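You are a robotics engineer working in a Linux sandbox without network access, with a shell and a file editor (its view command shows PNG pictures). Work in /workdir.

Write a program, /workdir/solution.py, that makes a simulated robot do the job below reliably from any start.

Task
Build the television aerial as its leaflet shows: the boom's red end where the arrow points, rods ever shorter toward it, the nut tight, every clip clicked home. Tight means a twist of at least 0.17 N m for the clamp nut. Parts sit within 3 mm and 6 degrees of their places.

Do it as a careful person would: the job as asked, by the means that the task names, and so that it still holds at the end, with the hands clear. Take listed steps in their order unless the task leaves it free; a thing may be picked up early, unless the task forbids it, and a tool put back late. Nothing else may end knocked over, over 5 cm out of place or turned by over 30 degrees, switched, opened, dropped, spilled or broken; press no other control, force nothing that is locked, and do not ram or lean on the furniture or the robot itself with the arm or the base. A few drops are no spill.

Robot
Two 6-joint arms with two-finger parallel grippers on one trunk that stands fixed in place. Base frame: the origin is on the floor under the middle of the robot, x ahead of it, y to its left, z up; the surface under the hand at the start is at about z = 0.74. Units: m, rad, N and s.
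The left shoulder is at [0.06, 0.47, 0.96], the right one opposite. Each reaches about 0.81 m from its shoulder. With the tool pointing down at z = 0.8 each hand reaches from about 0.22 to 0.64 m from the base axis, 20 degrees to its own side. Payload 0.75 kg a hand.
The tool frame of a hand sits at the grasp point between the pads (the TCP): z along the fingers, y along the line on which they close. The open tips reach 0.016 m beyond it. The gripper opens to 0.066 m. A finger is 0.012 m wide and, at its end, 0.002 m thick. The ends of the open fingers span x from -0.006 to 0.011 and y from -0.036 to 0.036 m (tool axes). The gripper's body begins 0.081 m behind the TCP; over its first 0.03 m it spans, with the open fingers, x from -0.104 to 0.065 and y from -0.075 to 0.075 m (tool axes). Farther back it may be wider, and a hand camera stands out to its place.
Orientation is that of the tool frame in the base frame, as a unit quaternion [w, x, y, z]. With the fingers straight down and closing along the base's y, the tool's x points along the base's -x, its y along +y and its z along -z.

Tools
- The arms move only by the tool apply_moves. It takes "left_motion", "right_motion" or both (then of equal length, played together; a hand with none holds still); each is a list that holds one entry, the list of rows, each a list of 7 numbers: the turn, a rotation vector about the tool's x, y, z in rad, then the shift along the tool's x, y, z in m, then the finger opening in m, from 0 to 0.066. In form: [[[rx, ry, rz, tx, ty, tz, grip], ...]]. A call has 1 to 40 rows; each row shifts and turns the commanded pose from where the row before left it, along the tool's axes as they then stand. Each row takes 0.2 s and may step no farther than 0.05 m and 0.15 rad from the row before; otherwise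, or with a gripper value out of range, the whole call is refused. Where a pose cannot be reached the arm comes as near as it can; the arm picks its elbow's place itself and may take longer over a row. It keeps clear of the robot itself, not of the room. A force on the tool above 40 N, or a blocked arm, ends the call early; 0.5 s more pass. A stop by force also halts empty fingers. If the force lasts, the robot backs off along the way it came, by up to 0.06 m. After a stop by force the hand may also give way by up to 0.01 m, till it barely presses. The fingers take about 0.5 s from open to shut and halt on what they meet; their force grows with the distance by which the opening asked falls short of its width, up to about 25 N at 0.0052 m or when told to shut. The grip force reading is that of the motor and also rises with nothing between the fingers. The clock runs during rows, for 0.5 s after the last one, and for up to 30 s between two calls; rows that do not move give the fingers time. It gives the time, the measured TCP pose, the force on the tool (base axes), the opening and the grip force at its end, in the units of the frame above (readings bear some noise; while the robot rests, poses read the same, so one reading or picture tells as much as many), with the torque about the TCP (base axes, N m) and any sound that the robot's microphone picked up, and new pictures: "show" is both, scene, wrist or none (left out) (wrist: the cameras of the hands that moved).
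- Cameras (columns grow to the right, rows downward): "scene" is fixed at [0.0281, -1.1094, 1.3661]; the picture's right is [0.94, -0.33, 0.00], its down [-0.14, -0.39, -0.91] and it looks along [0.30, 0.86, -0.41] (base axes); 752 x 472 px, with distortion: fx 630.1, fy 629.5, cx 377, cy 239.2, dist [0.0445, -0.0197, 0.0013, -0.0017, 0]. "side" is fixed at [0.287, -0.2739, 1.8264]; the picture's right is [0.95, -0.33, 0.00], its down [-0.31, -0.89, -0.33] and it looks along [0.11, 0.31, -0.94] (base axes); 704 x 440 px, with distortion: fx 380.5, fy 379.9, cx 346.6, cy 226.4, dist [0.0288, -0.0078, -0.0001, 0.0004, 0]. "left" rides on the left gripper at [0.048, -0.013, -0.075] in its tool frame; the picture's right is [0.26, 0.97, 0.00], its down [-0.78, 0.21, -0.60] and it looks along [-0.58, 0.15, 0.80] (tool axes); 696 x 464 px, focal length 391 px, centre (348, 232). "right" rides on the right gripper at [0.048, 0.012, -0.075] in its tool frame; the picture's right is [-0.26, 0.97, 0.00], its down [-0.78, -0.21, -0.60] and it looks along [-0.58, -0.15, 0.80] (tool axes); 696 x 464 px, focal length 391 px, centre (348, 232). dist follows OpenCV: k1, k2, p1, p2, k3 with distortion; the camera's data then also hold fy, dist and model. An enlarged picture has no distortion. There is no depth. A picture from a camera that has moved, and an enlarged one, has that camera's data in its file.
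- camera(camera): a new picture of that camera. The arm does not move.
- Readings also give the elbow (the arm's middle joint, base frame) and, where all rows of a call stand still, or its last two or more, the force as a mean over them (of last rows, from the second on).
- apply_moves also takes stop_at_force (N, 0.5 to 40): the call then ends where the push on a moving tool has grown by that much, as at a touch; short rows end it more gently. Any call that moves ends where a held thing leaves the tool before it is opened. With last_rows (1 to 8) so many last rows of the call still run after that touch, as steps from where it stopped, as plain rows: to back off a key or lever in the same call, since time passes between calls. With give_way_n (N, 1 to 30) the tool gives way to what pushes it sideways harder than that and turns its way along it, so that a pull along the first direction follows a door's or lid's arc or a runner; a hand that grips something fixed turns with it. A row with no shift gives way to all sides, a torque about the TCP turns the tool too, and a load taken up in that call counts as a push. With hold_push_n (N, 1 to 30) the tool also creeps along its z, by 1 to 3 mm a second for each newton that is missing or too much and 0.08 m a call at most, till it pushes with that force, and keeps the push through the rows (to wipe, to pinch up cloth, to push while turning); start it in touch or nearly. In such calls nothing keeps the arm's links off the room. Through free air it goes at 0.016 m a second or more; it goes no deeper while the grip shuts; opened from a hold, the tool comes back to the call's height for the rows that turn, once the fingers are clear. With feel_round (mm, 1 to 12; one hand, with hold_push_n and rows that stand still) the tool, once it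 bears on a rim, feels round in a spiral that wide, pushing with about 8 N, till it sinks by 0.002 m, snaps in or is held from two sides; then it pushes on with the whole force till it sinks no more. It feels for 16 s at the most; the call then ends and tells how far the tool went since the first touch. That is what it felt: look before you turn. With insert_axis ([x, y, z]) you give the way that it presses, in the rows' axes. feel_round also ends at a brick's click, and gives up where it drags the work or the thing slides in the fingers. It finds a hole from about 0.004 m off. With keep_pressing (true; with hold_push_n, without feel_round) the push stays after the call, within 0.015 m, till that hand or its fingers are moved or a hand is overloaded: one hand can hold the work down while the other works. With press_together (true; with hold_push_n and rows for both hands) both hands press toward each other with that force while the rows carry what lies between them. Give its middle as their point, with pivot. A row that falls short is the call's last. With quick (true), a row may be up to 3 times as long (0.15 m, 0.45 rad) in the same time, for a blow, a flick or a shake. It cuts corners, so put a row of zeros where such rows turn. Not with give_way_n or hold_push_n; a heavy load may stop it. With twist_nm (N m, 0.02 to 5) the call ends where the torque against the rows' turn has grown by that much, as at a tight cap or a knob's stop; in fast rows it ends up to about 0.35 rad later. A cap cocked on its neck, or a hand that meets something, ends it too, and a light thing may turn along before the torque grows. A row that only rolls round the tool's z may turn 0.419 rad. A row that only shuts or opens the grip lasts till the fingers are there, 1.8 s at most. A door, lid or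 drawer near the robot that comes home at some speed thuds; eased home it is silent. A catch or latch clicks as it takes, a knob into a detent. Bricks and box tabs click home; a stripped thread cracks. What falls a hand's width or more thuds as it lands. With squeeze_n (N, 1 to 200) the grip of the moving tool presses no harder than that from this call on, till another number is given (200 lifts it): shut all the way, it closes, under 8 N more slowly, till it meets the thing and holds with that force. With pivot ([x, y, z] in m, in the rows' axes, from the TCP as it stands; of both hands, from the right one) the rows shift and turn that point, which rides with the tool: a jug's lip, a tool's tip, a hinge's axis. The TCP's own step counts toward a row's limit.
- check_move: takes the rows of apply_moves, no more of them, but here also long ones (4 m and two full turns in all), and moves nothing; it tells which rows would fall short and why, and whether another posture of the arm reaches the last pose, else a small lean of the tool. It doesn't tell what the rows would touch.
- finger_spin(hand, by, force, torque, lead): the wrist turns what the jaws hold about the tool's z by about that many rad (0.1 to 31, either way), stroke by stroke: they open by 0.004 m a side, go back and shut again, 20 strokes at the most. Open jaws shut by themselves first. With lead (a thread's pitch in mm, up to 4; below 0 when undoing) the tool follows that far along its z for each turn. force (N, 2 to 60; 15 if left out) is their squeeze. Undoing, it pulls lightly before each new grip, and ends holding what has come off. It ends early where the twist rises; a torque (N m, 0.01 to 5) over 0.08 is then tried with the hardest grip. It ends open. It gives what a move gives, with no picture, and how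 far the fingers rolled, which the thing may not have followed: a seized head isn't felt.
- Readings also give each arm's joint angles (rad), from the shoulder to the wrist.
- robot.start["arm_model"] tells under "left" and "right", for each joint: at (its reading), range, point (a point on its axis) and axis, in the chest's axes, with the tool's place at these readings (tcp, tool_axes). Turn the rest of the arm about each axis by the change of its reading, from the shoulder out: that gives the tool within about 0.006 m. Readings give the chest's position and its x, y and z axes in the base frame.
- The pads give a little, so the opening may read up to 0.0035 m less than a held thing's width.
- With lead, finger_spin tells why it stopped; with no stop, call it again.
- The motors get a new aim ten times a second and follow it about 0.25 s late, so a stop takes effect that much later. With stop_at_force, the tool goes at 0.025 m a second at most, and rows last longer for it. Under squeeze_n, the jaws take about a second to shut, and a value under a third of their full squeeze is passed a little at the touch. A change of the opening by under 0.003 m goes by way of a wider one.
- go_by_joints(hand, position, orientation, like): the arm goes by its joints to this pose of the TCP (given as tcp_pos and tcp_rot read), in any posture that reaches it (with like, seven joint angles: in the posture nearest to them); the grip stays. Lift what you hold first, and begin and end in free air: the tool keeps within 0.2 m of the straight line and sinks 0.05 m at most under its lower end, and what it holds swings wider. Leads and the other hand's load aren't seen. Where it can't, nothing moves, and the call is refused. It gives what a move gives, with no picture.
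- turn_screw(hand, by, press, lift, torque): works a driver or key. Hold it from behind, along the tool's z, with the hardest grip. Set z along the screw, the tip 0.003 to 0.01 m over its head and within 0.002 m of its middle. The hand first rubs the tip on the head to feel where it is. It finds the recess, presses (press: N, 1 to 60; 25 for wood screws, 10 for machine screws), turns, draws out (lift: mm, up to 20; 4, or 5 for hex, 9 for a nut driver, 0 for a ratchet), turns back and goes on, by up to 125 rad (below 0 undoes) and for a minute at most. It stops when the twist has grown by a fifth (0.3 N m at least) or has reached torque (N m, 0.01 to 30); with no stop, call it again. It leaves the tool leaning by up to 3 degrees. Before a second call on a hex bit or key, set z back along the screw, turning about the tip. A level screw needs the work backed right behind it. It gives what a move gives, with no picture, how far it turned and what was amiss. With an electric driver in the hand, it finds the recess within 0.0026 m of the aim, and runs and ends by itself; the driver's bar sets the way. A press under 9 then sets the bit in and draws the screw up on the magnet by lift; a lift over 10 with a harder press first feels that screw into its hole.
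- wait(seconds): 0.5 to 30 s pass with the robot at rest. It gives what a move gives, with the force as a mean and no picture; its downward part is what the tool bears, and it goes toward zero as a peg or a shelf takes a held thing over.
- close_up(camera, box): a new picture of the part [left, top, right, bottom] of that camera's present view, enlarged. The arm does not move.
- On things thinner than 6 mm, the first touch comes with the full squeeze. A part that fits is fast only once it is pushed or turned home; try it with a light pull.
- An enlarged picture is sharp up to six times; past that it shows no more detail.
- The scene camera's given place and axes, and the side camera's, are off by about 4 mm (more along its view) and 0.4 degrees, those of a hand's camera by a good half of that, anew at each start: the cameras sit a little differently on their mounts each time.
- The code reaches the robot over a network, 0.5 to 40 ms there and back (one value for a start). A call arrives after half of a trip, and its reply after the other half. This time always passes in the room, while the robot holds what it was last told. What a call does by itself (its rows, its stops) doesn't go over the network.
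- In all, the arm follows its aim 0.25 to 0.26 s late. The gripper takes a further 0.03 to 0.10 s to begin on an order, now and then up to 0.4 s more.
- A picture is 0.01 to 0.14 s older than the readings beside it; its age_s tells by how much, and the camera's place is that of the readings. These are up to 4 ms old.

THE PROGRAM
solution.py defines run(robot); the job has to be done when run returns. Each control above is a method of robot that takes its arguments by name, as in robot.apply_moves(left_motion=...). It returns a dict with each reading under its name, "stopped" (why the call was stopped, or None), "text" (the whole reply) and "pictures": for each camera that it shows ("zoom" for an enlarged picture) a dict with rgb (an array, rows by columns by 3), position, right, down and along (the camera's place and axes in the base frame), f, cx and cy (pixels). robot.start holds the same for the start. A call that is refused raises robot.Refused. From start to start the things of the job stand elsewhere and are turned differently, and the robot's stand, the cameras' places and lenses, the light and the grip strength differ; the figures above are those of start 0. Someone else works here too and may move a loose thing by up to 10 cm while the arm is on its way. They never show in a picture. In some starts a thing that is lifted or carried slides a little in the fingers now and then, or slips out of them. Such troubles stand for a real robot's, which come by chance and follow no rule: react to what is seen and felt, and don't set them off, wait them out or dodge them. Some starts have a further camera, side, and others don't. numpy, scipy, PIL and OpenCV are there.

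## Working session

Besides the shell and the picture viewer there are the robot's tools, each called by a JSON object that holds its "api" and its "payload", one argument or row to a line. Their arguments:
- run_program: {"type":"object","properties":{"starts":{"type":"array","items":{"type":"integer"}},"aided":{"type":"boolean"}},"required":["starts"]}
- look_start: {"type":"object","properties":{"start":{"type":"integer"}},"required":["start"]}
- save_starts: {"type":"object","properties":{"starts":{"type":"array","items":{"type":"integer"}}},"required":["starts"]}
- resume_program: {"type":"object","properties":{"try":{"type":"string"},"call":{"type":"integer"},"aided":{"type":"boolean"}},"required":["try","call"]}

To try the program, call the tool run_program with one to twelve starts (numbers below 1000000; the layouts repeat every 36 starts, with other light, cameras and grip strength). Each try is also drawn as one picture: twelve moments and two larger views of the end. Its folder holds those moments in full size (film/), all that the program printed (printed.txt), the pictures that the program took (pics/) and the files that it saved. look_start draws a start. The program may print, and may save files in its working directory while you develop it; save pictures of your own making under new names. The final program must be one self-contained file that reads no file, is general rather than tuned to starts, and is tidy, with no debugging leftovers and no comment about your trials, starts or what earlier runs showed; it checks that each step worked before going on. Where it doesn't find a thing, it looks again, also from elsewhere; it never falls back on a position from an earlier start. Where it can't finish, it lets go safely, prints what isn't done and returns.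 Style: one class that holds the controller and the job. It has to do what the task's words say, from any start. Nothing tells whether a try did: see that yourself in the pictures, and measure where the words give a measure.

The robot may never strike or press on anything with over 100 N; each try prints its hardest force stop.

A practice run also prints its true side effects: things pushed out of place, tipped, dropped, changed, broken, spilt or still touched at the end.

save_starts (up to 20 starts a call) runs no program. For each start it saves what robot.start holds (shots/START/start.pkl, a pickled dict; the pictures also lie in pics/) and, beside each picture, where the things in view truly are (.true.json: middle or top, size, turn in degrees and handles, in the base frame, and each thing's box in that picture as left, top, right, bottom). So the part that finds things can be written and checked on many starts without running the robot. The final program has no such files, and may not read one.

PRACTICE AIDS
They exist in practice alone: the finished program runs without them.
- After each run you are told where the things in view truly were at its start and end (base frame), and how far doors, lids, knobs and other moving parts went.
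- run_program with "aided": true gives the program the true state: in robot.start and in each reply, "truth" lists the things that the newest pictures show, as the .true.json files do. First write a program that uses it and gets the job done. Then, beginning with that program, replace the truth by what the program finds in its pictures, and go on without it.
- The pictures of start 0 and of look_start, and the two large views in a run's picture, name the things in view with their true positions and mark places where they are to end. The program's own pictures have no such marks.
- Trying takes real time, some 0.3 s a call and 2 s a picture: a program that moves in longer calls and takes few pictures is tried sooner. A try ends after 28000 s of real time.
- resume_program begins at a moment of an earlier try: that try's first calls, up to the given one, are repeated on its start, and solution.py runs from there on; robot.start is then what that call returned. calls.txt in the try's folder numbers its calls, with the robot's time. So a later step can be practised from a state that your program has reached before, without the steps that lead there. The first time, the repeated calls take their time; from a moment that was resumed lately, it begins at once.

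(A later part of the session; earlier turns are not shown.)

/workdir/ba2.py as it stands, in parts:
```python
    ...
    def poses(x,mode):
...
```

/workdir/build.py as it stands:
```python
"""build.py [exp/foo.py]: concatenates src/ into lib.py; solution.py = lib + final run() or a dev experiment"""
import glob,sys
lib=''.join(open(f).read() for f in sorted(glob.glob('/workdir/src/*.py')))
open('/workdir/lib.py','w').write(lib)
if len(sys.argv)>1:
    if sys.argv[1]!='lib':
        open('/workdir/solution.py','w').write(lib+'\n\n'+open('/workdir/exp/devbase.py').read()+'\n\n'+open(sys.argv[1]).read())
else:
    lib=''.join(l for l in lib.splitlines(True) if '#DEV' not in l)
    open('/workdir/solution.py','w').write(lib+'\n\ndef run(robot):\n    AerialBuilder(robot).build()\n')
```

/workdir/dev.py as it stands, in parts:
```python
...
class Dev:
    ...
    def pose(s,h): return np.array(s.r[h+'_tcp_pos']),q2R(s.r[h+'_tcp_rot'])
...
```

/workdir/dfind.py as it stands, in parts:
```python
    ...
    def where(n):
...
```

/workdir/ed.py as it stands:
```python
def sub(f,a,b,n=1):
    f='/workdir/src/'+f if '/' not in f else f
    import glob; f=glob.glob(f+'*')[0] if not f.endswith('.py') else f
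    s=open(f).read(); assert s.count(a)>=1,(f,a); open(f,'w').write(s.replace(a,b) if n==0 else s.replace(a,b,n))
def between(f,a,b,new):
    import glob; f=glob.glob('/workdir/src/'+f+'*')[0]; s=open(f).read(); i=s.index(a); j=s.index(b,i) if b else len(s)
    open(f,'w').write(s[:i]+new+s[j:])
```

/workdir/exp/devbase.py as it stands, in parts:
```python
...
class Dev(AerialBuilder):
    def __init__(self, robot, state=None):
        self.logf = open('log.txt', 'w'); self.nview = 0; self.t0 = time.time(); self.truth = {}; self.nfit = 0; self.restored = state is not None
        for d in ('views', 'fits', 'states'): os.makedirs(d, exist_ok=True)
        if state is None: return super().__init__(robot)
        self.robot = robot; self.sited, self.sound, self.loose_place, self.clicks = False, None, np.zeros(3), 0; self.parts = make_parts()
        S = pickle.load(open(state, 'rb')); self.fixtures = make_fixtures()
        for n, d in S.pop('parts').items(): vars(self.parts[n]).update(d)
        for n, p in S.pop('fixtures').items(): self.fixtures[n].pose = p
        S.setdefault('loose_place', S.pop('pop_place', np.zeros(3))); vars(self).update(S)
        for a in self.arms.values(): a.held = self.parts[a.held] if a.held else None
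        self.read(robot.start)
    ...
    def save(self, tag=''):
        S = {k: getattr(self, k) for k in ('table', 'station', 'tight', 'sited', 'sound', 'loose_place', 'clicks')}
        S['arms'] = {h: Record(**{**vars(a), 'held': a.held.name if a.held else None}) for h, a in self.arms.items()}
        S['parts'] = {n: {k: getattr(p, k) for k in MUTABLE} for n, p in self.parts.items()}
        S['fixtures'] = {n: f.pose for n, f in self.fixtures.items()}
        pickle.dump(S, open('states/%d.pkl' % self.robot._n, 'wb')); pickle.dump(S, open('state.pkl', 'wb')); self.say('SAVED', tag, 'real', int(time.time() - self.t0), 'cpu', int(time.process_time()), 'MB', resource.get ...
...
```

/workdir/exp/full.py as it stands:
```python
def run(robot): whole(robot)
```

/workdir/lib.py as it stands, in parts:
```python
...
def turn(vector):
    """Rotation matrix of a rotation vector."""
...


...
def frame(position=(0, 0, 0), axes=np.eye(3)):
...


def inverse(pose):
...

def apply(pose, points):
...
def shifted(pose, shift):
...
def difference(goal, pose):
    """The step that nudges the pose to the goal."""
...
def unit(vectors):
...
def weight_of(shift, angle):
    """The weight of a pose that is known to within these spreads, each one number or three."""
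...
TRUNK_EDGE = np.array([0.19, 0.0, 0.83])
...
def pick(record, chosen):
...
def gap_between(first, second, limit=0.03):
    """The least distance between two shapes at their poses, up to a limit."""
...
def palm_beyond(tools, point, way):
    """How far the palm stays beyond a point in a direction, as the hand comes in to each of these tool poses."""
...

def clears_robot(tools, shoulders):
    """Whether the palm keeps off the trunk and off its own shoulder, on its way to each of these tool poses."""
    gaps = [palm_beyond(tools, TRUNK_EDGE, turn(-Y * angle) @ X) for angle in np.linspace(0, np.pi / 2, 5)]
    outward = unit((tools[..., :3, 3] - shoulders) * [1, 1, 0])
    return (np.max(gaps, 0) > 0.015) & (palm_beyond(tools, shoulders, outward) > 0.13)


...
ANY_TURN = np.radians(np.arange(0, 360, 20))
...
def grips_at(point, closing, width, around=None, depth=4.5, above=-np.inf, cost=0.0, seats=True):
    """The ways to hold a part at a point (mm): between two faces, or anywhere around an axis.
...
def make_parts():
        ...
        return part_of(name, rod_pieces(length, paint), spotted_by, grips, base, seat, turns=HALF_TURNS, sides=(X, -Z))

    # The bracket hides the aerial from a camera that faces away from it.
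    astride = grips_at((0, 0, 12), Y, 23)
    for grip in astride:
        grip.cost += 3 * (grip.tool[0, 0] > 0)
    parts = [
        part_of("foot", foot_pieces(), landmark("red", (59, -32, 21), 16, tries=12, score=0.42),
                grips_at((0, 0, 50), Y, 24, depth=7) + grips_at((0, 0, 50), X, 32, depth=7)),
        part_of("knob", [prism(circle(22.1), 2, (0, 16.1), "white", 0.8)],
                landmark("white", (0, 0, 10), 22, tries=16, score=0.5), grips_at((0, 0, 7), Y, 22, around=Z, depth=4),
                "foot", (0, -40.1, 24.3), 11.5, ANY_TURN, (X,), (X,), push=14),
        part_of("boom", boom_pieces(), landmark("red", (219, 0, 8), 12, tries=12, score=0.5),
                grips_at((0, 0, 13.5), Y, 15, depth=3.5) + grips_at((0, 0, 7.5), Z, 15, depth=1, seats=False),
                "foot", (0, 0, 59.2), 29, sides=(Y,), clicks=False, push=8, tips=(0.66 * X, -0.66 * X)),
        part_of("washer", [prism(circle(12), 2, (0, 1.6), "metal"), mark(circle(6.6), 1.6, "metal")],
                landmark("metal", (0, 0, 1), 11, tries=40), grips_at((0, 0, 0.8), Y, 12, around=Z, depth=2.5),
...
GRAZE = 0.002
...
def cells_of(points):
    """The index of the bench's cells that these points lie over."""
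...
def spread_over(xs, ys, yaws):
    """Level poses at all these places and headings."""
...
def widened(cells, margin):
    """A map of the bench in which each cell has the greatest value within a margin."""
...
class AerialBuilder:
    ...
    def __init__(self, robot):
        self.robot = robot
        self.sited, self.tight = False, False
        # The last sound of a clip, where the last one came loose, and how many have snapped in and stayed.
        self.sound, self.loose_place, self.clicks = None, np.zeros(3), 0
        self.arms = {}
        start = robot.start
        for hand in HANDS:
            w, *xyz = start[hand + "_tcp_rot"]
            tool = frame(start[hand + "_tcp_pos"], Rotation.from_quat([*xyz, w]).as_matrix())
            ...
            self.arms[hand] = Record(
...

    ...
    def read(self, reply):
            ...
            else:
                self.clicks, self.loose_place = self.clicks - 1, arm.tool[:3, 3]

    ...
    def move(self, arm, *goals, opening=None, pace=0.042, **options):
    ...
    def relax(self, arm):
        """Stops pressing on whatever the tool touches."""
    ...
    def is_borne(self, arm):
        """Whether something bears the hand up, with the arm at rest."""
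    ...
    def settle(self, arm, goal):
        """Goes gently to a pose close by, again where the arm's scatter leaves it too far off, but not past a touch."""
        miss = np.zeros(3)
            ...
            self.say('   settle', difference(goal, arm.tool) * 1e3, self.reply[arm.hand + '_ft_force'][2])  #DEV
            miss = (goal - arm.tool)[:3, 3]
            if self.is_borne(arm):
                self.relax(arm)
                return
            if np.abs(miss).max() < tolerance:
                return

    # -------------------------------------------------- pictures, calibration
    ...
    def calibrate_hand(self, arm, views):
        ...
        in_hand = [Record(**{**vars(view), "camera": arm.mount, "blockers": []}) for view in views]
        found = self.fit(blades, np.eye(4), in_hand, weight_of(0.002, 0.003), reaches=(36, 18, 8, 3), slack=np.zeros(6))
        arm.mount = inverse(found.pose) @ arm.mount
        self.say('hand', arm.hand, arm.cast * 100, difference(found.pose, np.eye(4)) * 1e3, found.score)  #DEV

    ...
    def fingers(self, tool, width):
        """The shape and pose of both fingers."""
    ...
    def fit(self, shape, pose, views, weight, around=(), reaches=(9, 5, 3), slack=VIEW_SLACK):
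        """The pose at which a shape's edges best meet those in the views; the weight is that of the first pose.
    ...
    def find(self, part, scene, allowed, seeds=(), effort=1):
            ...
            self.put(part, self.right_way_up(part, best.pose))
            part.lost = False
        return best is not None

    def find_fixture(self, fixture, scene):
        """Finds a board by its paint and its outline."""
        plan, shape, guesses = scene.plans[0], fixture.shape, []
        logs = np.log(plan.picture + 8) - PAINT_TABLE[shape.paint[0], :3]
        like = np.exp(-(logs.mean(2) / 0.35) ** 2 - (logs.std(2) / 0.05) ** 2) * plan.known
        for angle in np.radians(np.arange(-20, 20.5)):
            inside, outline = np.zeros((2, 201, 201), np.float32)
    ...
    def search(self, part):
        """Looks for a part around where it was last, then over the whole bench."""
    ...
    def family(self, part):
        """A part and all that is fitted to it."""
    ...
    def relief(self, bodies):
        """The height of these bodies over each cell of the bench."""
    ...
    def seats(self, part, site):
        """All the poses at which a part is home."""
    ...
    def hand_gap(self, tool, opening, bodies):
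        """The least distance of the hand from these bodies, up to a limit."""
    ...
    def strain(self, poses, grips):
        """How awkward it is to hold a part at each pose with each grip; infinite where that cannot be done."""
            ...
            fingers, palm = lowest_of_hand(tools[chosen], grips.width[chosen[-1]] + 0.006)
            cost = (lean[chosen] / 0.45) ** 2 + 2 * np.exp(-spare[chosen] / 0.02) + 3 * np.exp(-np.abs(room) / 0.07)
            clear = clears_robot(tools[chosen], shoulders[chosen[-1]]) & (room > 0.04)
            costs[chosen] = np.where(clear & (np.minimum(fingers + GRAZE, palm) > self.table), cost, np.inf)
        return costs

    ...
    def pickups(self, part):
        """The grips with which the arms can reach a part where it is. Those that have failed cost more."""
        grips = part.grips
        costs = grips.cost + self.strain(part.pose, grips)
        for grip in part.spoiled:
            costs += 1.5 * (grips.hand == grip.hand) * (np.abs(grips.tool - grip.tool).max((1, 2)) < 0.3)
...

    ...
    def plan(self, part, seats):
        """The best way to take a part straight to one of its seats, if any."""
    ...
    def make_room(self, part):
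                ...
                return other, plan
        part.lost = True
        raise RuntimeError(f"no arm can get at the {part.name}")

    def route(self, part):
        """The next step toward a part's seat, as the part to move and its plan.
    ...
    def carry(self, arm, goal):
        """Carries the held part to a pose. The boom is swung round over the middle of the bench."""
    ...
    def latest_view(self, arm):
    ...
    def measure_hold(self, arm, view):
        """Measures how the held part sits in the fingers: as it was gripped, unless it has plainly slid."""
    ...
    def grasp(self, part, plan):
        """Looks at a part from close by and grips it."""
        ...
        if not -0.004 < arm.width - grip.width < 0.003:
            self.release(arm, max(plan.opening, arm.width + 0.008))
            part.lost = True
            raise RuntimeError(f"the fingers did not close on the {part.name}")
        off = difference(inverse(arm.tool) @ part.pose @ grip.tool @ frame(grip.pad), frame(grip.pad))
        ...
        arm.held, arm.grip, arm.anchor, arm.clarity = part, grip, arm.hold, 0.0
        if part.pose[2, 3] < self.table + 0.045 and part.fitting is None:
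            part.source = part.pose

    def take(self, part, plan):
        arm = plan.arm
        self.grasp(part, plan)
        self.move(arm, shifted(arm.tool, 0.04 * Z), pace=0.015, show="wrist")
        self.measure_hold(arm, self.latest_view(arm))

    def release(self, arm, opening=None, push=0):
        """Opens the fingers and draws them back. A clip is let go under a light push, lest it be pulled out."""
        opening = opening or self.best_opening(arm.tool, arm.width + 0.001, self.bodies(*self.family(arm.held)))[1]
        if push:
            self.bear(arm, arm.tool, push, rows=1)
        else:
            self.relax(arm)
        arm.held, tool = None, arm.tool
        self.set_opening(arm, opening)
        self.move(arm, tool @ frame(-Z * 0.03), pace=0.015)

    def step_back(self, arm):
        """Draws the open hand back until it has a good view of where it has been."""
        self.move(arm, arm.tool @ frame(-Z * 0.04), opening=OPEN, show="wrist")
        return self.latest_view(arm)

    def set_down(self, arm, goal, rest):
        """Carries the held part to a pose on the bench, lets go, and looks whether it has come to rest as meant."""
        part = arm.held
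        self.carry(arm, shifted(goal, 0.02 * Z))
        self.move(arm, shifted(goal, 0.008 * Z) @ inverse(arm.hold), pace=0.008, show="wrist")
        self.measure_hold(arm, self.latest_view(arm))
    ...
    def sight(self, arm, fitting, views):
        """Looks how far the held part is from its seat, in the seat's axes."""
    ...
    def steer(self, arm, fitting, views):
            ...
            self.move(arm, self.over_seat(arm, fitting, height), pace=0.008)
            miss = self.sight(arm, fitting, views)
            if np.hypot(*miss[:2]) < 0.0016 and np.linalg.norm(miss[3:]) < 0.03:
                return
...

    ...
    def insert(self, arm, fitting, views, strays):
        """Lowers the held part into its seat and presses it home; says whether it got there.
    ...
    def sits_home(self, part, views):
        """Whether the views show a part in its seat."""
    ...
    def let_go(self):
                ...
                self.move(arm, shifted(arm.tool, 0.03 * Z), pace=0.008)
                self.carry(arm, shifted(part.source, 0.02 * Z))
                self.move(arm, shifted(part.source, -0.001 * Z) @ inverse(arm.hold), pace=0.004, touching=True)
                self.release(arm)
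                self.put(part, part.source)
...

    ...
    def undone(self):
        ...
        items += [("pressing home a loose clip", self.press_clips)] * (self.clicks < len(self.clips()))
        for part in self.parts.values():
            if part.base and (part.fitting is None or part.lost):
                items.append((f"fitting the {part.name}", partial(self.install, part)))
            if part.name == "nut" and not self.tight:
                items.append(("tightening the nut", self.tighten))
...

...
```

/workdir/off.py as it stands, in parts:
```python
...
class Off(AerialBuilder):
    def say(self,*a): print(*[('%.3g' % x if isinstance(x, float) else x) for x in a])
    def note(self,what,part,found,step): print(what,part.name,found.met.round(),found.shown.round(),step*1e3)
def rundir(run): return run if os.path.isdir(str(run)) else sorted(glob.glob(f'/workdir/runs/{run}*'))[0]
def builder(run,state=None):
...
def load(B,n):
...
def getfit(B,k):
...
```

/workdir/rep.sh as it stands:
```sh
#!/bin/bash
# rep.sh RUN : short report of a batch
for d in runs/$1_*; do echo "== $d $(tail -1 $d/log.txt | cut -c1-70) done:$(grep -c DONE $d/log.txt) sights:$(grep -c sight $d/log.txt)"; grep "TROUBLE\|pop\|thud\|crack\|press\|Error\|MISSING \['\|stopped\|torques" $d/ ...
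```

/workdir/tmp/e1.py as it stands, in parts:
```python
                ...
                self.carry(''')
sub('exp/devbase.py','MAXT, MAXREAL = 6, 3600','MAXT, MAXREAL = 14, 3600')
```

```bash
cd /workdir; cat > tmp/e61.py <<'E'
import sys; sys.path.insert(0,'/workdir')
from ed import *
sub('50_', '''        found = self.fit(blades, np.eye(4), in_hand, weight_of(0.002, 0.003), reaches=(36, 18, 8, 3), slack=np.zeros(6))
''','''        fit = partial(self.fit, blades, weight=weight_of(0.004, 0.003), slack=np.zeros(6))
        rough = [fit(frame(0.004 * way), in_hand[::3], reaches=(36, 18, 8, 3)) for way in (0 * Z, X, -X, Y, -Y, Z, -Z)]
        found = fit(max(rough, key=lambda found: found.score).pose, in_hand, reaches=(8, 5, 3))
''')
sub('40_','''        """Goes gently to a pose close by, again where the arm's scatter leaves it too far off, but not past a touch."""''',
'''        """Goes gently to a pose close by, again where the arm's scatter leaves it off, but no lower than a touch."""''')
sub('40_','''            miss = (goal - arm.tool)[:3, 3]
            if self.is_borne(arm):
                self.relax(arm)
                return
            if np.abs(miss).max() < tolerance:
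''','''            if self.is_borne(arm):
                self.relax(arm)
                goal, tolerance = shifted(goal, Z * (arm.tool - goal)[2, 3]), 0.0027
            miss = (goal - arm.tool)[:3, 3]
            if np.abs(miss).max() < tolerance:
''')
sub('60_','''        """The grips with which the arms can reach a part where it is. Those that have failed cost more."""
        grips = part.grips
        costs = grips.cost + self.strain(part.pose, grips)
''','''        """The grips with which the arms can reach a part where it is. Failures make like and awkward ones dearer."""
        grips = part.grips
        costs = grips.cost + self.strain(part.pose, grips) * (1 + 0.5 * len(part.spoiled))
''')
sub('60_','''            cost = (lean[chosen] / 0.45) ** 2 + 2 * np.exp(-spare[chosen] / 0.02) + 3 * np.exp(-np.abs(room) / 0.07)
            clear = clears_robot(tools[chosen], shoulders[chosen[-1]]) & (room > 0.04)
            costs[chosen] = np.where(clear & (np.minimum(fingers + GRAZE, palm) > self.table), cost, np.inf)
''','''            apart = gap_to_robot(tools[chosen], shoulders[chosen[-1]])
            cost = ((lean[chosen] / 0.45) ** 2 + 2 * np.exp(-spare[chosen] / 0.02)
                    + 3 * np.exp(-np.abs(room) / 0.07) + 6 * np.exp(-np.abs(apart) / 0.004))
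            clear = (apart > 0) & (room > 0.04) & (np.minimum(fingers + GRAZE, palm) > self.table)
            costs[chosen] = np.where(clear, cost, np.inf)
''')
between('08_','def clears_robot',None,'''def gap_to_robot(tools, shoulders):
    """The room that the palm has to the trunk and to its own shoulder, on its way to each of these tool poses."""
    gaps = [palm_beyond(tools, TRUNK_EDGE, turn(-Y * angle) @ X) for angle in np.linspace(0, np.pi / 2, 5)]
    outward = unit((tools[..., :3, 3] - shoulders) * [1, 1, 0])
    return np.minimum(np.max(gaps, 0) - 0.01, palm_beyond(tools, shoulders, outward) - 0.125)
''')
sub('70_','''            miss = self.sight(arm, fitting, views)
            if miss[2] > part.entry - 0.0025 or''','''            miss = self.sight(arm, fitting, [])
            if miss[2] > part.entry - 0.0025 or''')
sub('70_','''            self.release(arm, max(plan.opening, arm.width + 0.008))
            part.lost = True
''','''            part.lost = True
            self.release(arm, max(plan.opening, arm.width + 0.008))
            self.step_back(arm)
''')
sub('70_','''        if part.pose[2, 3] < self.table + 0.045 and part.fitting is None:
            part.source = part.pose

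    def take(self, part, plan):
        arm = plan.arm
        self.grasp(part, plan)
        self.move(arm, shifted(arm.tool, 0.04 * Z), pace=0.015, show="wrist")
        self.measure_hold(arm, self.latest_view(arm))
''','''        if part.pose[2, 3] < self.table + 0.045 and part.fitting is None:
            part.source = part.pose

    def way_out(self, arm, pose):
        """Poses that lift the held part from a pose. What lies under the aerial is first drawn out from there."""
        part, back = arm.held, inverse(arm.hold)
        others, low = self.bodies(*self.family(part)), shifted(pose, 0.025 * Z)
        roof = widened(self.relief([(member.shape, member.pose) for member in self.family(self.parts["foot"])]), 0.012)
        bodies = [(part.shape, pose), *self.fingers(pose @ back, arm.width)]
        points = np.vstack([apply(place, shape.skin) for shape, place in bodies])

        def is_roofed(shift):
            return np.any(roof[cells_of(points + shift)] > np.maximum(points[:, 2] - self.table, 0.05))

        def is_free(pose):
            gaps = [gap_between((part.shape, pose), other) for other in others]
            return (min(*gaps, self.hand_gap(pose @ back, arm.width, others)) > 0.002
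                    and np.isfinite(self.strain(pose, pick(part.grips, [arm.grip.number]))[0]))

        if pose[2, 3] < self.table + 0.045 and is_roofed(0):
            for shift in spread_over(np.arange(-0.16, 0.17, 0.01), [0], [0]):
                pass
        return [shifted(pose, 0.04 * Z)]

    def take(self, part, plan):
        arm = plan.arm
        self.grasp(part, plan)
        self.move(arm, *[pose @ inverse(arm.hold) for pose in self.way_out(arm, part.pose)], pace=0.015, show="wrist")
        self.measure_hold(arm, self.latest_view(arm))
''')
sub('70_','''                    and np.isfinite(self.strain(pose, pick(part.grips, [arm.grip.number]))[0]))

        if pose[2, 3] < self.table + 0.045 and is_roofed(0):
            for shift in spread_over(np.arange(-0.16, 0.17, 0.01), [0], [0]):
                pass
''','''                    and np.isfinite(self.strain(pose, pick(arm.grip, None))[0]))

        if pose[2, 3] < self.table + 0.045 and is_roofed(0):
            ways = [turn(Z * angle) @ X for angle in ANY_TURN]
            for shift in (way * length for length in np.arange(0.01, 0.2, 0.01) for way in ways):
                if not is_roofed(shift) and all(is_free(shifted(low, shift * share)) for share in (1, 0.75, 0.5, 0.25)):
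                    self.say('   way out', shift * 1e3)  #DEV
                    return [low, shifted(low, shift), shifted(pose, shift + 0.04 * Z)]
''')
sub('80_','''                self.carry(arm, shifted(part.source, 0.02 * Z))
                self.move(arm, shifted(part.source, -0.001 * Z) @ inverse(arm.hold), pace=0.004, touching=True)
''','''                first, *path = [*self.way_out(arm, part.source)[::-1], shifted(part.source, 0.012 * Z)]
                self.carry(arm, first)
                self.move(arm, *[pose @ inverse(arm.hold) for pose in path], pace=0.015)
                self.move(arm, shifted(part.source, -0.001 * Z) @ inverse(arm.hold), pace=0.004, touching=True)
''')
sub('58_','''                part.lost = False
                return
            part.fitting, self.tight''','''                part.lost = False
                return
            if part.fitting is not None and part.base in ("dipole", "bracket"):
                base = self.parts[part.base]
                base.lost = base.fitting is None or not self.sits_home(base, views)
                if base.lost:
                    part.lost = False
                    return self.search(base)
            part.fitting, self.tight''')
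E
python3 tmp/e61.py; export OMP_NUM_THREADS=1; python3 build.py lib; python3 - <<'E'
from off import *
B=builder('045_start40',535) if os.path.exists('runs/045_start40/states/535.pkl') else builder('045_start40',528)
p=B.parts['high reflector']; plan=B.plan(p,B.seats(p,B.parts['foot'].pose)); arm=plan.arm
print(type(plan.grip.hand), pick(plan.grip,None))
arm.held,arm.grip,arm.hold,arm.width=p,plan.grip,inverse(plan.grip.tool),0.011
t=time.time(); w=B.way_out(arm,p.pose); print([x[:3,3]*1e3 for x in w],time.time()-t)
E
```

```text
<class 'numpy.int64'> namespace(hand=array([1]), tool=array([[[ 0.  ,  1.  ,  0.  ,  0.  ],
        [ 1.  ,  0.  , -0.  , -0.  ],
        [-0.  ,  0.  , -1.  ,  0.03],
        [ 0.  ,  0.  ,  0.  ,  1.  ]]]), pad=array([[0.  , 0.  , 0.01]]), width=array([0.01]), cost=array([0.1]), seats=array([ True]))
   way out [ 15.   -25.98   0.  ]
[array([ 546.74, -263.33,  761.69]), array([ 561.74, -289.32,  761.69]), array([ 561.74, -289.32,  776.69])] 0.018413543701171875
```

```bash
cd /workdir; export OMP_NUM_THREADS=1; cat > tmp/b5.py <<'E'
import sys,re; sys.path.insert(0,'/workdir')
from off import *
for run in ['045_start5','045_start15','045_start16','045_start18','045_start19']:
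    B=builder(run)
    for l in open(f'runs/{run}/log.txt'):
        m=re.search(r' f(\d+) check (cover|low reflector|high reflector) v \[(\d+)',l)
        if m:
            what,part,last,found=getfit(B,int(m[1])); v=load(B,int(m[3])); base=B.parts[part.base]
            B.note=lambda *a:None
            f=B.fit(base.shape, base.pose, [v], weight_of(0.002, 0.03), B.bodies(base))
            print(run,part.name,round(f.score,2),B.sits_home(base,[v]), difference(f.pose,base.pose)*1e3)
E
python3 tmp/b5.py
```

```text
045_start5 cover 0.35 True [ -0.26   0.19   0.45  -3.3  -12.74  -5.91]
045_start5 low reflector 0.5 True [ 0.48  0.1  -0.64 -0.3  -5.55 -3.08]
045_start5 high reflector 0.36 True [  0.97  -0.77  -2.24 -13.     3.6  -38.73]
045_start15 cover 0.41 True [ 0.92  0.07  0.21  5.32 14.62 -0.69]
045_start15 low reflector 0.51 True [ 0.43 -0.01 -0.84 -2.55 -2.97 -3.65]
045_start15 high reflector 0.33 True [  0.86  -1.57  -2.86 -22.79  -4.51 -29.68]
045_start16 cover 0.43 True [ 0.64  0.12  0.46  2.31  9.09 -1.03]
045_start16 low reflector 0.54 True [ 0.72  0.21 -0.95  1.52 -9.29 -1.21]
045_start16 high reflector 0.43 True [  0.89  -0.42  -1.7   -7.43 -10.86 -23.68]
045_start18 cover 0.47 True [ 0.35 -0.    0.03  6.34  7.4  -1.14]
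045_start18 low reflector 0.55 True [ 0.56  0.13 -1.02 -1.   -4.09  4.36]
045_start18 high reflector 0.42 True [ 0.39 -0.43 -1.02 -6.49 15.24 -5.39]
045_start19 cover 0.47 True [ -0.35   0.03   0.51  -6.09 -17.92  -6.05]
045_start19 low reflector 0.44 True [ 0.5   0.08 -1.28 -1.72 -2.8   4.64]
045_start19 high reflector 0.3 True [  0.98  -1.08  -2.35 -17.3    1.82 -40.55]
```

```bash
cd /workdir; cat > tmp/e62.py <<'E'
import sys; sys.path.insert(0,'/workdir')
from ed import *
sub('58_','''            if part.fitting is not None and part.base in ("dipole", "bracket"):
                base = self.parts[part.base]
                base.lost = base.fitting is None or not self.sits_home(base, views)
                if base.lost:
                    part.lost = False
                    return self.search(base)
''','''            base = self.parts.get(part.base)
            if self.pops and part.fitting is not None and base.clicks and not self.sits_home(base, views):
                part.lost, base.lost = False, True
                return
''')
sub('40_','''                self.clicks, self.loose_place = self.clicks - 1, arm.tool[:3, 3]''','''                self.clicks, self.pops, self.loose_place = self.clicks - 1, self.pops + 1, arm.tool[:3, 3]''')
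sub('30_','''        # The last sound of a clip, where the last one came loose, and how many have snapped in and stayed.
        self.sound, self.loose_place, self.clicks = None, np.zeros(3), 0
''','''        # The last sound of a clip, where the last one came loose, how many are in, and how many have popped out.
        self.sound, self.loose_place, self.clicks, self.pops = None, np.zeros(3), 0, 0
''')
sub('10_','''grips_at((0, 0, 50), X, 32, depth=7)),''','''grips_at((0, 0, 50), X, 32, depth=7), clicks=False),''')
sub('80_','''        for part in self.parts.values():
            if part.lost:
                self.search(part)
''','''        while any(part.lost for part in self.parts.values()):
            self.search(next(part for part in self.parts.values() if part.lost))
''')
sub('exp/devbase.py',"self.robot = robot; self.sited,","self.robot = robot; self.pops = 0; self.sited,")
sub('exp/devbase.py',"'loose_place', 'clicks')}","'loose_place', 'clicks', 'pops')}")
E
python3 tmp/e62.py; grep -n "lost" src/*.py | cut -c1-170
```

```text
src/10_parts.py:115:                  pose=None, fitting=None, source=None, lost=False, shifts=0, spoiled=[], mirages=[])
src/57_find.py:117:        for up in (up for up in (Z, *part.sides, *part.slants) if up[2] >= 0 or part.lost):
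src/57_find.py:205:            part.lost = False
src/58_search.py:68:                part.lost = False
src/58_search.py:72:                part.lost, base.lost = False, True
src/60_plan.py:284:        part.lost = True
src/70_handle.py:46:            part.lost = True
src/70_handle.py:89:            part.lost = True
src/70_handle.py:279:            part.lost = True
src/70_handle.py:347:                nut.lost = not self.sits_home(nut, [self.step_back(arm)])
src/80_job.py:9:                arm.held, part.lost = None, True
src/80_job.py:53:            if part.base and (part.fitting is None or part.lost):
src/80_job.py:69:        while any(part.lost for part in self.parts.values()):
src/80_job.py:70:            self.search(next(part for part in self.parts.values() if part.lost))
```

```bash
cd /workdir; export OMP_NUM_THREADS=1; python3 build.py lib; python3 tplan.py 8 11 2>&1 | tail -12 | cut -c1-200; python3 build.py exp/full.py; cp -r src tmp/src_0210
```

```text
8 12s st -150 site 410 -80 90 foot 571 -199 50 | dipole:r0(0,0)->512,-477,-150 red:l2(15,15)->309,-78,0 orange:r2(8,8)->386,-353,150 purple:l3(22,22)->458,123,120 foot:r1(7,8)->410,-80,90 | 9s | brown
11 11s st 6 site 425 -90 90 foot 605 -98 -87 | boom:r32(23,55)->321,-16,93 bracket:r1(0,0)->369,-389,3 cover:r1(0,0)->444,-384,3 balun:r2(2,0)->283,-193,3 nut:r1(0,0)->363,-289,-177 foot:r6(30,30)->42
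```

{"api": "run_program", "payload": {
  "starts": [6,40,10,47,50,43,45,48]
}}

```text
start 6: the program ran to its end; ended at 1022 s after 549 calls; force stops 0; side effects: none; picture: runs/046_start6/film.png
truly, at the start (base frame, m): aerial foot middle [0.543, -0.106, 0.784], turned -22.0 degrees; aerial boom middle [0.313, -0.094, 0.763], turned -85.0 degrees; balun board middle [0.387, -0.535, 0.752], turned -22.0 degrees; clamp nut middle [0.396, -0.305, 0.748], turned -106.0 degrees; gain knob middle [0.466, -0.344, 0.756], turned -40.0 degrees; brown director middle [0.394, 0.153, 0.756], turned 8.0 degrees; red director middle [0.357, 0.355, 0.746], turned -81.0 degrees; orange director middle [0.576, 0.23, 0.758], turned -21.0 degrees; yellow director middle [0.524, 0.087, 0.75], turned 119.0 degrees; green director middle [0.685, 0.193, 0.75], turned -94.0 degrees; blue director middle [0.494, 0.306, 0.758], turned 24.0 degrees; purple director middle [0.647, 0.29, 0.746], turned 171.0 degrees; grey director middle [0.444, 0.251, 0.758], turned 1.0 degrees; folded dipole middle [0.454, -0.543, 0.75], turned 9.0 degrees; dipole cover middle [0.461, -0.283, 0.75], turned 171.0 degrees; reflector bracket middle [0.54, -0.235, 0.775], turned 149.0 degrees
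truly, at the end (base frame, m): aerial foot middle [0.421, -0.096, 0.784], turned 85.0 degrees; aerial boom middle [0.422, -0.092, 0.807], turned 85.0 degrees; balun board middle [0.409, -0.232, 0.827], turned -96.0 degrees; clamp nut middle [0.421, -0.096, 0.824], turned -97.0 degrees; gain knob middle [0.461, -0.099, 0.773], turned 105.0 degrees; brown director middle [0.414, -0.187, 0.817], turned 85.0 degrees; red director middle [0.418, -0.142, 0.817], turned -95.0 degrees; orange director middle [0.426, -0.053, 0.817], turned 85.0 degrees; yellow director middle [0.429, -0.02, 0.817], turned 85.0 degrees; green director middle [0.432, 0.013, 0.817], turned -95.0 degrees; blue director middle [0.435, 0.045, 0.817], turned 85.0 degrees; purple director middle [0.438, 0.078, 0.817], turned 85.0 degrees; grey director middle [0.441, 0.111, 0.817], turned 85.0 degrees; folded dipole middle [0.409, -0.232, 0.816], turned 85.0 degrees; dipole cover middle [0.409, -0.232, 0.83], turned -96.0 degrees; reflector bracket middle [0.404, -0.289, 0.842], turned 85.0 degrees
The aerial is built.
troubles 0

start 40: the program ran to its end; ended at 1062 s after 559 calls; force stops 0; side effects: none; picture: runs/046_start40/film.png
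truly, at the start (base frame, m): aerial foot middle [0.538, -0.069, 0.784], turned 177.0 degrees; aerial boom middle [0.345, -0.098, 0.763], turned -99.0 degrees; washer middle [0.335, -0.428, 0.757], turned -90.0 degrees; balun board middle [0.43, -0.36, 0.756], turned 65.0 degrees; clamp nut middle [0.58, -0.163, 0.748], turned 6.0 degrees; gain knob middle [0.63, -0.311, 0.748], turned -94.0 degrees; brown director middle [0.518, 0.24, 0.758], turned 176.0 degrees; red director middle [0.4, 0.248, 0.758], turned 0.0 degrees; orange director middle [0.704, 0.209, 0.75], turned -121.0 degrees; yellow director middle [0.466, 0.084, 0.75], turned -164.0 degrees; green director middle [0.698, 0.33, 0.75], turned 95.0 degrees; blue director middle [0.576, 0.238, 0.758], turned 9.0 degrees; purple director middle [0.307, 0.242, 0.758], turned -175.0 degrees; grey director middle [0.368, 0.202, 0.758], turned 172.0 degrees; folded dipole middle [0.5, -0.428, 0.758], turned 0.0 degrees; dipole cover middle [0.412, -0.527, 0.756], turned -71.0 degrees
truly, at the end (base frame, m): aerial foot middle [0.445, -0.122, 0.784], turned 86.0 degrees; aerial boom middle [0.445, -0.12, 0.807], turned 86.0 degrees; balun board middle [0.435, -0.26, 0.827], turned -95.0 degrees; clamp nut middle [0.445, -0.122, 0.824], turned 34.0 degrees; gain knob middle [0.485, -0.125, 0.773], turned -97.0 degrees; brown director middle [0.438, -0.215, 0.817], turned -94.0 degrees; red director middle [0.441, -0.17, 0.817], turned 86.0 degrees; orange director middle [0.448, -0.081, 0.817], turned 86.0 degrees; yellow director middle [0.451, -0.048, 0.817], turned 85.0 degrees; green director middle [0.453, -0.015, 0.817], turned 86.0 degrees; blue director middle [0.456, 0.018, 0.817], turned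 86.0 degrees; purple director middle [0.459, 0.051, 0.817], turned 85.0 degrees; grey director middle [0.461, 0.084, 0.817], turned 86.0 degrees; folded dipole middle [0.434, -0.26, 0.816], turned 85.0 degrees; dipole cover middle [0.434, -0.26, 0.83], turned -94.0 degrees; reflector bracket middle [0.43, -0.317, 0.842], turned 85.0 degrees
The aerial is built.
troubles 0

start 10: the program ran to its end; ended at 1115 s after 605 calls; force stops 0; side effects: none; picture: runs/046_start10/film.png
truly, at the start (base frame, m): aerial foot middle [0.545, -0.074, 0.784], turned 3.0 degrees; aerial boom middle [0.361, -0.08, 0.757], turned -86.0 degrees; washer middle [0.335, -0.428, 0.757], turned -90.0 degrees; balun board middle [0.482, -0.197, 0.748], turned -44.0 degrees; clamp nut middle [0.456, -0.317, 0.748], turned 94.0 degrees; gain knob middle [0.444, -0.255, 0.748], turned 137.0 degrees; brown director middle [0.495, 0.075, 0.75], turned -139.0 degrees; red director middle [0.592, 0.239, 0.758], turned 1.0 degrees; orange director middle [0.712, 0.237, 0.75], turned 141.0 degrees; yellow director middle [0.318, 0.251, 0.758], turned -1.0 degrees; green director middle [0.478, 0.248, 0.758], turned -1.0 degrees; blue director middle [0.613, 0.35, 0.746], turned -86.0 degrees; purple director middle [0.352, 0.311, 0.758], turned 4.0 degrees; grey director middle [0.402, 0.31, 0.758], turned 17.0 degrees; folded dipole middle [0.5, -0.428, 0.758], turned 0.0 degrees; dipole cover middle [0.4, -0.535, 0.755], turned 5.0 degrees
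truly, at the end (base frame, m): aerial foot middle [0.417, -0.134, 0.784], turned 90.0 degrees; aerial boom middle [0.417, -0.131, 0.807], turned 90.0 degrees; balun board middle [0.416, -0.272, 0.827], turned 90.0 degrees; clamp nut middle [0.417, -0.134, 0.824], turned -26.0 degrees; gain knob middle [0.457, -0.135, 0.773], turned 48.0 degrees; brown director middle [0.416, -0.226, 0.817], turned -90.0 degrees; red director middle [0.416, -0.181, 0.817], turned 90.0 degrees; orange director middle [0.417, -0.092, 0.817], turned 90.0 degrees; yellow director middle [0.417, -0.059, 0.817], turned 90.0 degrees; green director middle [0.417, -0.026, 0.817], turned 90.0 degrees; blue director middle [0.417, 0.007, 0.817], turned -90.0 degrees; purple director middle [0.417, 0.04, 0.817], turned -90.0 degrees; grey director middle [0.417, 0.073, 0.817], turned -90.0 degrees; folded dipole middle [0.416, -0.272, 0.816], turned 90.0 degrees; dipole cover middle [0.416, -0.272, 0.83], turned 90.0 degrees; reflector bracket middle [0.416, -0.329, 0.842], turned 90.0 degrees
The aerial is built.
troubles 0

start 47: the program ran to its end; ended at 1087 s after 586 calls; force stops 0; side effects: none; picture: runs/046_start47/film.png
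truly, at the start (base frame, m): aerial foot middle [0.603, -0.095, 0.784], turned -86.0 degrees; aerial boom middle [0.279, -0.014, 0.747], turned 92.0 degrees; washer middle [0.335, -0.328, 0.757], turned -90.0 degrees; balun board middle [0.381, -0.319, 0.756], turned 75.0 degrees; clamp nut middle [0.415, -0.178, 0.748], turned -11.0 degrees; gain knob middle [0.296, -0.433, 0.748], turned 46.0 degrees; brown director middle [0.615, 0.378, 0.758], turned 95.0 degrees; red director middle [0.595, 0.176, 0.75], turned -178.0 degrees; orange director middle [0.711, 0.291, 0.75], turned -43.0 degrees; yellow director middle [0.32, 0.348, 0.758], turned 0.0 degrees; green director middle [0.448, 0.447, 0.756], turned -19.0 degrees; blue director middle [0.477, 0.292, 0.758], turned -2.0 degrees; purple director middle [0.36, 0.348, 0.758], turned 0.0 degrees; grey director middle [0.395, 0.144, 0.75], turned -12.0 degrees; folded dipole middle [0.5, -0.328, 0.758], turned 0.0 degrees; dipole cover middle [0.359, -0.26, 0.758], turned -70.0 degrees
truly, at the end (base frame, m): aerial foot middle [0.422, -0.131, 0.784], turned 85.0 degrees; aerial boom middle [0.422, -0.129, 0.807], turned 85.0 degrees; balun board middle [0.411, -0.269, 0.827], turned 85.0 degrees; clamp nut middle [0.422, -0.131, 0.824], turned -106.0 degrees; gain knob middle [0.462, -0.135, 0.773], turned -178.0 degrees; brown director middle [0.414, -0.223, 0.817], turned 85.0 degrees; red director middle [0.418, -0.179, 0.817], turned 85.0 degrees; orange director middle [0.425, -0.09, 0.817], turned 85.0 degrees; yellow director middle [0.428, -0.057, 0.817], turned -95.0 degrees; green director middle [0.431, -0.024, 0.817], turned -95.0 degrees; blue director middle [0.434, 0.009, 0.817],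 turned 85.0 degrees; purple director middle [0.436, 0.042, 0.817], turned -95.0 degrees; grey director middle [0.439, 0.074, 0.817], turned 85.0 degrees; folded dipole middle [0.411, -0.269, 0.816], turned 85.0 degrees; dipole cover middle [0.411, -0.269, 0.83], turned -95.0 degrees; reflector bracket middle [0.406, -0.326, 0.842], turned 86.0 degrees
The aerial is built.
troubles 0

start 50: the program ran to its end; ended at 1404 s after 733 calls; force stops 0; side effects: none; picture: runs/046_start50/film.png
truly, at the start (base frame, m): aerial foot middle [0.57, 0.129, 0.784], turned 3.0 degrees; aerial boom middle [0.392, 0.093, 0.747], turned -99.0 degrees; washer middle [0.335, -0.228, 0.757], turned -90.0 degrees; balun board middle [0.424, -0.279, 0.756], turned 142.0 degrees; clamp nut middle [0.452, -0.106, 0.748], turned -29.0 degrees; gain knob middle [0.452, -0.048, 0.748], turned 163.0 degrees; brown director middle [0.545, 0.297, 0.75], turned -171.0 degrees; red director middle [0.4, 0.448, 0.758], turned 0.0 degrees; orange director middle [0.703, 0.445, 0.75], turned -115.0 degrees; yellow director middle [0.32, 0.448, 0.758], turned 0.0 degrees; green director middle [0.526, 0.526, 0.758], turned -79.0 degrees; blue director middle [0.636, 0.263, 0.75], turned 41.0 degrees; purple director middle [0.36, 0.448, 0.758], turned 0.0 degrees; grey director middle [0.42, 0.338, 0.75], turned -92.0 degrees; folded dipole middle [0.522, -0.259, 0.758], turned -154.0 degrees; dipole cover middle [0.53, -0.008, 0.75], turned 170.0 degrees
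truly, at the end (base frame, m): aerial foot middle [0.421, -0.032, 0.784], turned 84.0 degrees; aerial boom middle [0.421, -0.029, 0.807], turned 84.0 degrees; balun board middle [0.407, -0.169, 0.827], turned -97.0 degrees; clamp nut middle [0.421, -0.032, 0.824], turned -108.0 degrees; brown director middle [0.411, -0.124, 0.817], turned 84.0 degrees; red director middle [0.416, -0.079, 0.817], turned 83.0 degrees; orange director middle [0.426, 0.009, 0.817], turned 84.0 degrees; yellow director middle [0.429, 0.042, 0.817], turned -96.0 degrees; green director middle [0.433, 0.075, 0.817], turned 84.0 degrees; blue director middle [0.437, 0.108, 0.817], turned 84.0 degrees; purple director middle [0.44, 0.141, 0.817], turned -96.0 degrees; grey director middle [0.444, 0.173, 0.817], turned -97.0 degrees; folded dipole middle [0.406, -0.169, 0.816], turned 83.0 degrees; dipole cover middle [0.406, -0.169, 0.83], turned 84.0 degrees; reflector bracket middle [0.4, -0.226, 0.842], turned 84.0 degrees; reflector rod middle [0.398, -0.243, 0.843], turned 84.0 degrees
Trouble: the nut is not where it was
Trouble: the fingers did not close on the orange director
Trouble: the foot is not where it was
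Trouble: the foot is not where it was
The aerial is built.
troubles 4

start 43: the program ran to its end; ended at 1032 s after 560 calls; force stops 0; side effects: none; picture: runs/046_start43/film.png
truly, at the start (base frame, m): aerial foot middle [0.562, 0.075, 0.784], turned 44.0 degrees; aerial boom middle [0.318, 0.108, 0.763], turned -91.0 degrees; washer middle [0.335, -0.228, 0.757], turned -90.0 degrees; balun board middle [0.387, 0.039, 0.748], turned -119.0 degrees; clamp nut middle [0.566, -0.102, 0.748], turned 33.0 degrees; gain knob middle [0.422, -0.043, 0.748], turned 154.0 degrees; brown director middle [0.695, 0.467, 0.75], turned 171.0 degrees; red director middle [0.484, 0.382, 0.758], turned 174.0 degrees; orange director middle [0.61, 0.294, 0.75], turned 143.0 degrees; yellow director middle [0.298, 0.543, 0.756], turned -167.0 degrees; green director middle [0.468, 0.234, 0.75], turned 87.0 degrees; blue director middle [0.611, 0.511, 0.758], turned 168.0 degrees; purple director middle [0.374, 0.425, 0.758], turned -110.0 degrees; grey director middle [0.441, 0.548, 0.751], turned 117.0 degrees; folded dipole middle [0.5, -0.228, 0.758], turned 0.0 degrees; dipole cover middle [0.442, -0.337, 0.755], turned 7.0 degrees
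truly, at the end (base frame, m): aerial foot middle [0.413, -0.027, 0.784], turned 85.0 degrees; aerial boom middle [0.413, -0.024, 0.807], turned 85.0 degrees; balun board middle [0.4, -0.164, 0.827], turned -95.0 degrees; clamp nut middle [0.413, -0.027, 0.824], turned 23.0 degrees; gain knob middle [0.452, -0.03, 0.773], turned -123.0 degrees; brown director middle [0.404, -0.118, 0.817], turned -95.0 degrees; red director middle [0.408, -0.073, 0.817], turned -95.0 degrees; orange director middle [0.417, 0.015, 0.817], turned 85.0 degrees; yellow director middle [0.42, 0.048, 0.817], turned 85.0 degrees; green director middle [0.423, 0.081, 0.817], turned -95.0 degrees; blue director middle [0.426, 0.114, 0.817], turned 85.0 degrees; purple director middle [0.429, 0.147, 0.817], turned -95.0 degrees; grey director middle [0.432, 0.179, 0.817], turned 85.0 degrees; folded dipole middle [0.4, -0.164, 0.816], turned 85.0 degrees; dipole cover middle [0.4, -0.164, 0.83], turned 85.0 degrees; reflector bracket middle [0.395, -0.221, 0.842], turned 85.0 degrees
The aerial is built.
troubles 0

start 45: the program ran to its end; ended at 1135 s after 629 calls; force stops 0; side effects: none; picture: runs/046_start45/film.png
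truly, at the start (base frame, m): aerial foot middle [0.543, 0.026, 0.784], turned 165.0 degrees; aerial boom middle [0.316, 0.013, 0.763], turned -94.0 degrees; washer middle [0.335, -0.328, 0.757], turned -90.0 degrees; balun board middle [0.377, -0.319, 0.756], turned 53.0 degrees; clamp nut middle [0.467, -0.307, 0.756], turned 132.0 degrees; gain knob middle [0.329, -0.414, 0.756], turned -143.0 degrees; brown director middle [0.672, 0.2, 0.75], turned 169.0 degrees; red director middle [0.4, 0.348, 0.758], turned 0.0 degrees; orange director middle [0.6, 0.348, 0.758], turned 0.0 degrees; yellow director middle [0.518, 0.181, 0.75], turned -100.0 degrees; green director middle [0.554, 0.402, 0.758], turned -13.0 degrees; blue director middle [0.684, 0.413, 0.75], turned 152.0 degrees; purple director middle [0.545, 0.224, 0.75], turned 89.0 degrees; grey director middle [0.41, 0.23, 0.75], turned 81.0 degrees; folded dipole middle [0.549, -0.162, 0.75], turned -156.0 degrees; dipole cover middle [0.464, -0.428, 0.757], turned 34.0 degrees
truly, at the end (base frame, m): aerial foot middle [0.406, -0.068, 0.784], turned 84.0 degrees; aerial boom middle [0.406, -0.065, 0.807], turned 85.0 degrees; washer middle [0.405, -0.069, 0.816], turned 175.0 degrees; balun board middle [0.395, -0.205, 0.827], turned 85.0 degrees; clamp nut middle [0.406, -0.068, 0.824], turned 42.0 degrees; gain knob middle [0.446, -0.072, 0.773], turned 40.0 degrees; brown director middle [0.398, -0.16, 0.817], turned 85.0 degrees; red director middle [0.402, -0.115, 0.817], turned -95.0 degrees; orange director middle [0.41, -0.026, 0.817], turned 85.0 degrees; yellow director middle [0.413, 0.006, 0.817], turned -95.0 degrees; green director middle [0.415, 0.039, 0.817], turned -95.0 degrees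; blue director middle [0.418, 0.072, 0.817], turned -95.0 degrees; purple director middle [0.421, 0.105, 0.817], turned 85.0 degrees; grey director middle [0.424, 0.138, 0.817], turned -95.0 degrees; folded dipole middle [0.394, -0.206, 0.816], turned 85.0 degrees; dipole cover middle [0.394, -0.206, 0.83], turned 85.0 degrees
Trouble: the foot is not where it was
The aerial is built.
troubles 1

start 48: the program ran to its end; ended at 1128 s after 633 calls; force stops 0; side effects: none; picture: runs/046_start48/film.png
truly, at the start (base frame, m): aerial foot middle [0.58, -0.104, 0.784], turned -40.0 degrees; aerial boom middle [0.38, 0.006, 0.747], turned -92.0 degrees; washer middle [0.336, -0.321, 0.757], turned -90.0 degrees; balun board middle [0.43, -0.064, 0.748], turned -78.0 degrees; clamp nut middle [0.333, -0.216, 0.75], turned -177.0 degrees; gain knob middle [0.297, -0.38, 0.756], turned -62.0 degrees; brown director middle [0.457, 0.417, 0.758], turned -170.0 degrees; red director middle [0.35, 0.433, 0.758], turned 93.0 degrees; orange director middle [0.647, 0.303, 0.75], turned -137.0 degrees; yellow director middle [0.321, 0.326, 0.758], turned -177.0 degrees; green director middle [0.614, 0.064, 0.75], turned 102.0 degrees; blue director middle [0.428, 0.189, 0.75], turned 10.0 degrees; purple director middle [0.36, 0.348, 0.758], turned 0.0 degrees; grey director middle [0.614, 0.198, 0.75], turned -95.0 degrees; folded dipole middle [0.501, -0.321, 0.758], turned 0.0 degrees; dipole cover middle [0.362, -0.391, 0.758], turned 87.0 degrees
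truly, at the end (base frame, m): aerial foot middle [0.41, -0.094, 0.784], turned 86.0 degrees; aerial boom middle [0.41, -0.092, 0.807], turned 86.0 degrees; balun board middle [0.4, -0.232, 0.827], turned -94.0 degrees; clamp nut middle [0.41, -0.094, 0.824], turned 174.0 degrees; gain knob middle [0.45, -0.097, 0.773], turned 85.0 degrees; brown director middle [0.403, -0.187, 0.817], turned -94.0 degrees; red director middle [0.406, -0.142, 0.817], turned 86.0 degrees; orange director middle [0.413, -0.053, 0.817], turned -94.0 degrees; yellow director middle [0.415, -0.02, 0.817], turned 86.0 degrees; green director middle [0.418, 0.013, 0.817], turned -94.0 degrees; blue director middle [0.42, 0.046, 0.817], turned 86.0 degrees; purple director middle [0.423, 0.078, 0.817], turned -94.0 degrees; grey director middle [0.425, 0.111, 0.817], turned -94.0 degrees; folded dipole middle [0.4, -0.233, 0.816], turned 86.0 degrees; dipole cover middle [0.4, -0.233, 0.83], turned 86.0 degrees; reflector bracket middle [0.395, -0.29, 0.842], turned 86.0 degrees
Trouble: the balun is not where it was
The aerial is built.
troubles 1
```

```bash
cd /workdir; ./rep.sh 046 8; ls runs/046_start6/film; python3 -c "
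from PIL import Image
print(Image.open('runs/046_start6/film.png').size)
import glob
for f in sorted(glob.glob('runs/046_start6/film/*.png'))[-3:]: print(f,Image.open(f).size)"; grep -c "way out" runs/046_*/log.txt
```

```text
== runs/046_start10 [1115.5 c606] SAVED end real 1366 cpu 84 MB 512 done:18 sights:87
[509.6 c223] torques [20.  17.  20.  18.  18.  18.1 16.   6.1 24.1 30.1 35.  33.9 30.8]
== runs/046_start40 [1061.7 c560] SAVED end real 1257 cpu 76 MB 501 done:18 sights:81
[541.8 c245] torques [30.  27.1 29.1 30.1]
== runs/046_start43 [1031.7 c561] SAVED end real 1202 cpu 82 MB 508 done:18 sights:89
[481.3 c211] torques [27. 26. 24. 26. 25. 24. 24. 25.]
[523.5 c237]    ROBOT ['heard: pop']
[525.7 c239] press red director 1 2
== runs/046_start45 [1134.5 c630] SAVED end real 1419 cpu 97 MB 521 done:18 sights:98
[479.4 c218] torques [19.  25.  28.  25.1 26.9 28. ]
[779.1 c408] press blue director 6 7
[1011.4 c564] TROUBLE the foot is not where it was
== runs/046_start47 [1087.0 c587] SAVED end real 1334 cpu 82 MB 490 done:18 sights:85
[546.3 c248] torques [24.9 15.1 22.  20.  22.9 18.1 19.  20.  30.  27.  30.  28. ]
== runs/046_start48 [1128.3 c634] SAVED end real 1457 cpu 93 MB 502 done:18 sights:114
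[518.3 c235] torques [22.  20.  24.  26.  29.1 26.1 26.1]
[940.7 c506] TROUBLE the balun is not where it was
== runs/046_start50 [1403.9 c734] SAVED end real 1636 cpu 141 MB 500 done:18 sights:99
[205.4 c72] TROUBLE the nut is not where it was
[624.8 c279] torques [19.  17.9 13.  10.9  6.  13.   7.   4.   5.  13.  21.  28.1 22.1 23.  32.  30.1 29.1]
[816.3 c390] TROUBLE the fingers did not close on the orange director
[1030.4 c510] TROUBLE the foot is not where it was
[1087.4 c534] TROUBLE the foot is not where it was
== runs/046_start6 [1021.9 c550] SAVED end real 1173 cpu 87 MB 524 done:18 sights:75
[476.0 c216] torques [17.  23.  26.9 27.  30.  32.9]
00_0s.png
01_33s.png
02_85s.png
03_127s.png
04_186s.png
05_232s.png
06_329s.png
07_420s.png
08_579s.png
09_798s.png
10_888s.png
11_1022s.png
(1280, 1000)
runs/046_start6/film/09_798s.png (640, 400)
runs/046_start6/film/10_888s.png (640, 400)
runs/046_start6/film/11_1022s.png (640, 400)
runs/046_start10/log.txt:1
runs/046_start40/log.txt:1
runs/046_start43/log.txt:0
runs/046_start45/log.txt:1
runs/046_start47/log.txt:2
runs/046_start48/log.txt:3
runs/046_start50/log.txt:1
runs/046_start6/log.txt:1
```

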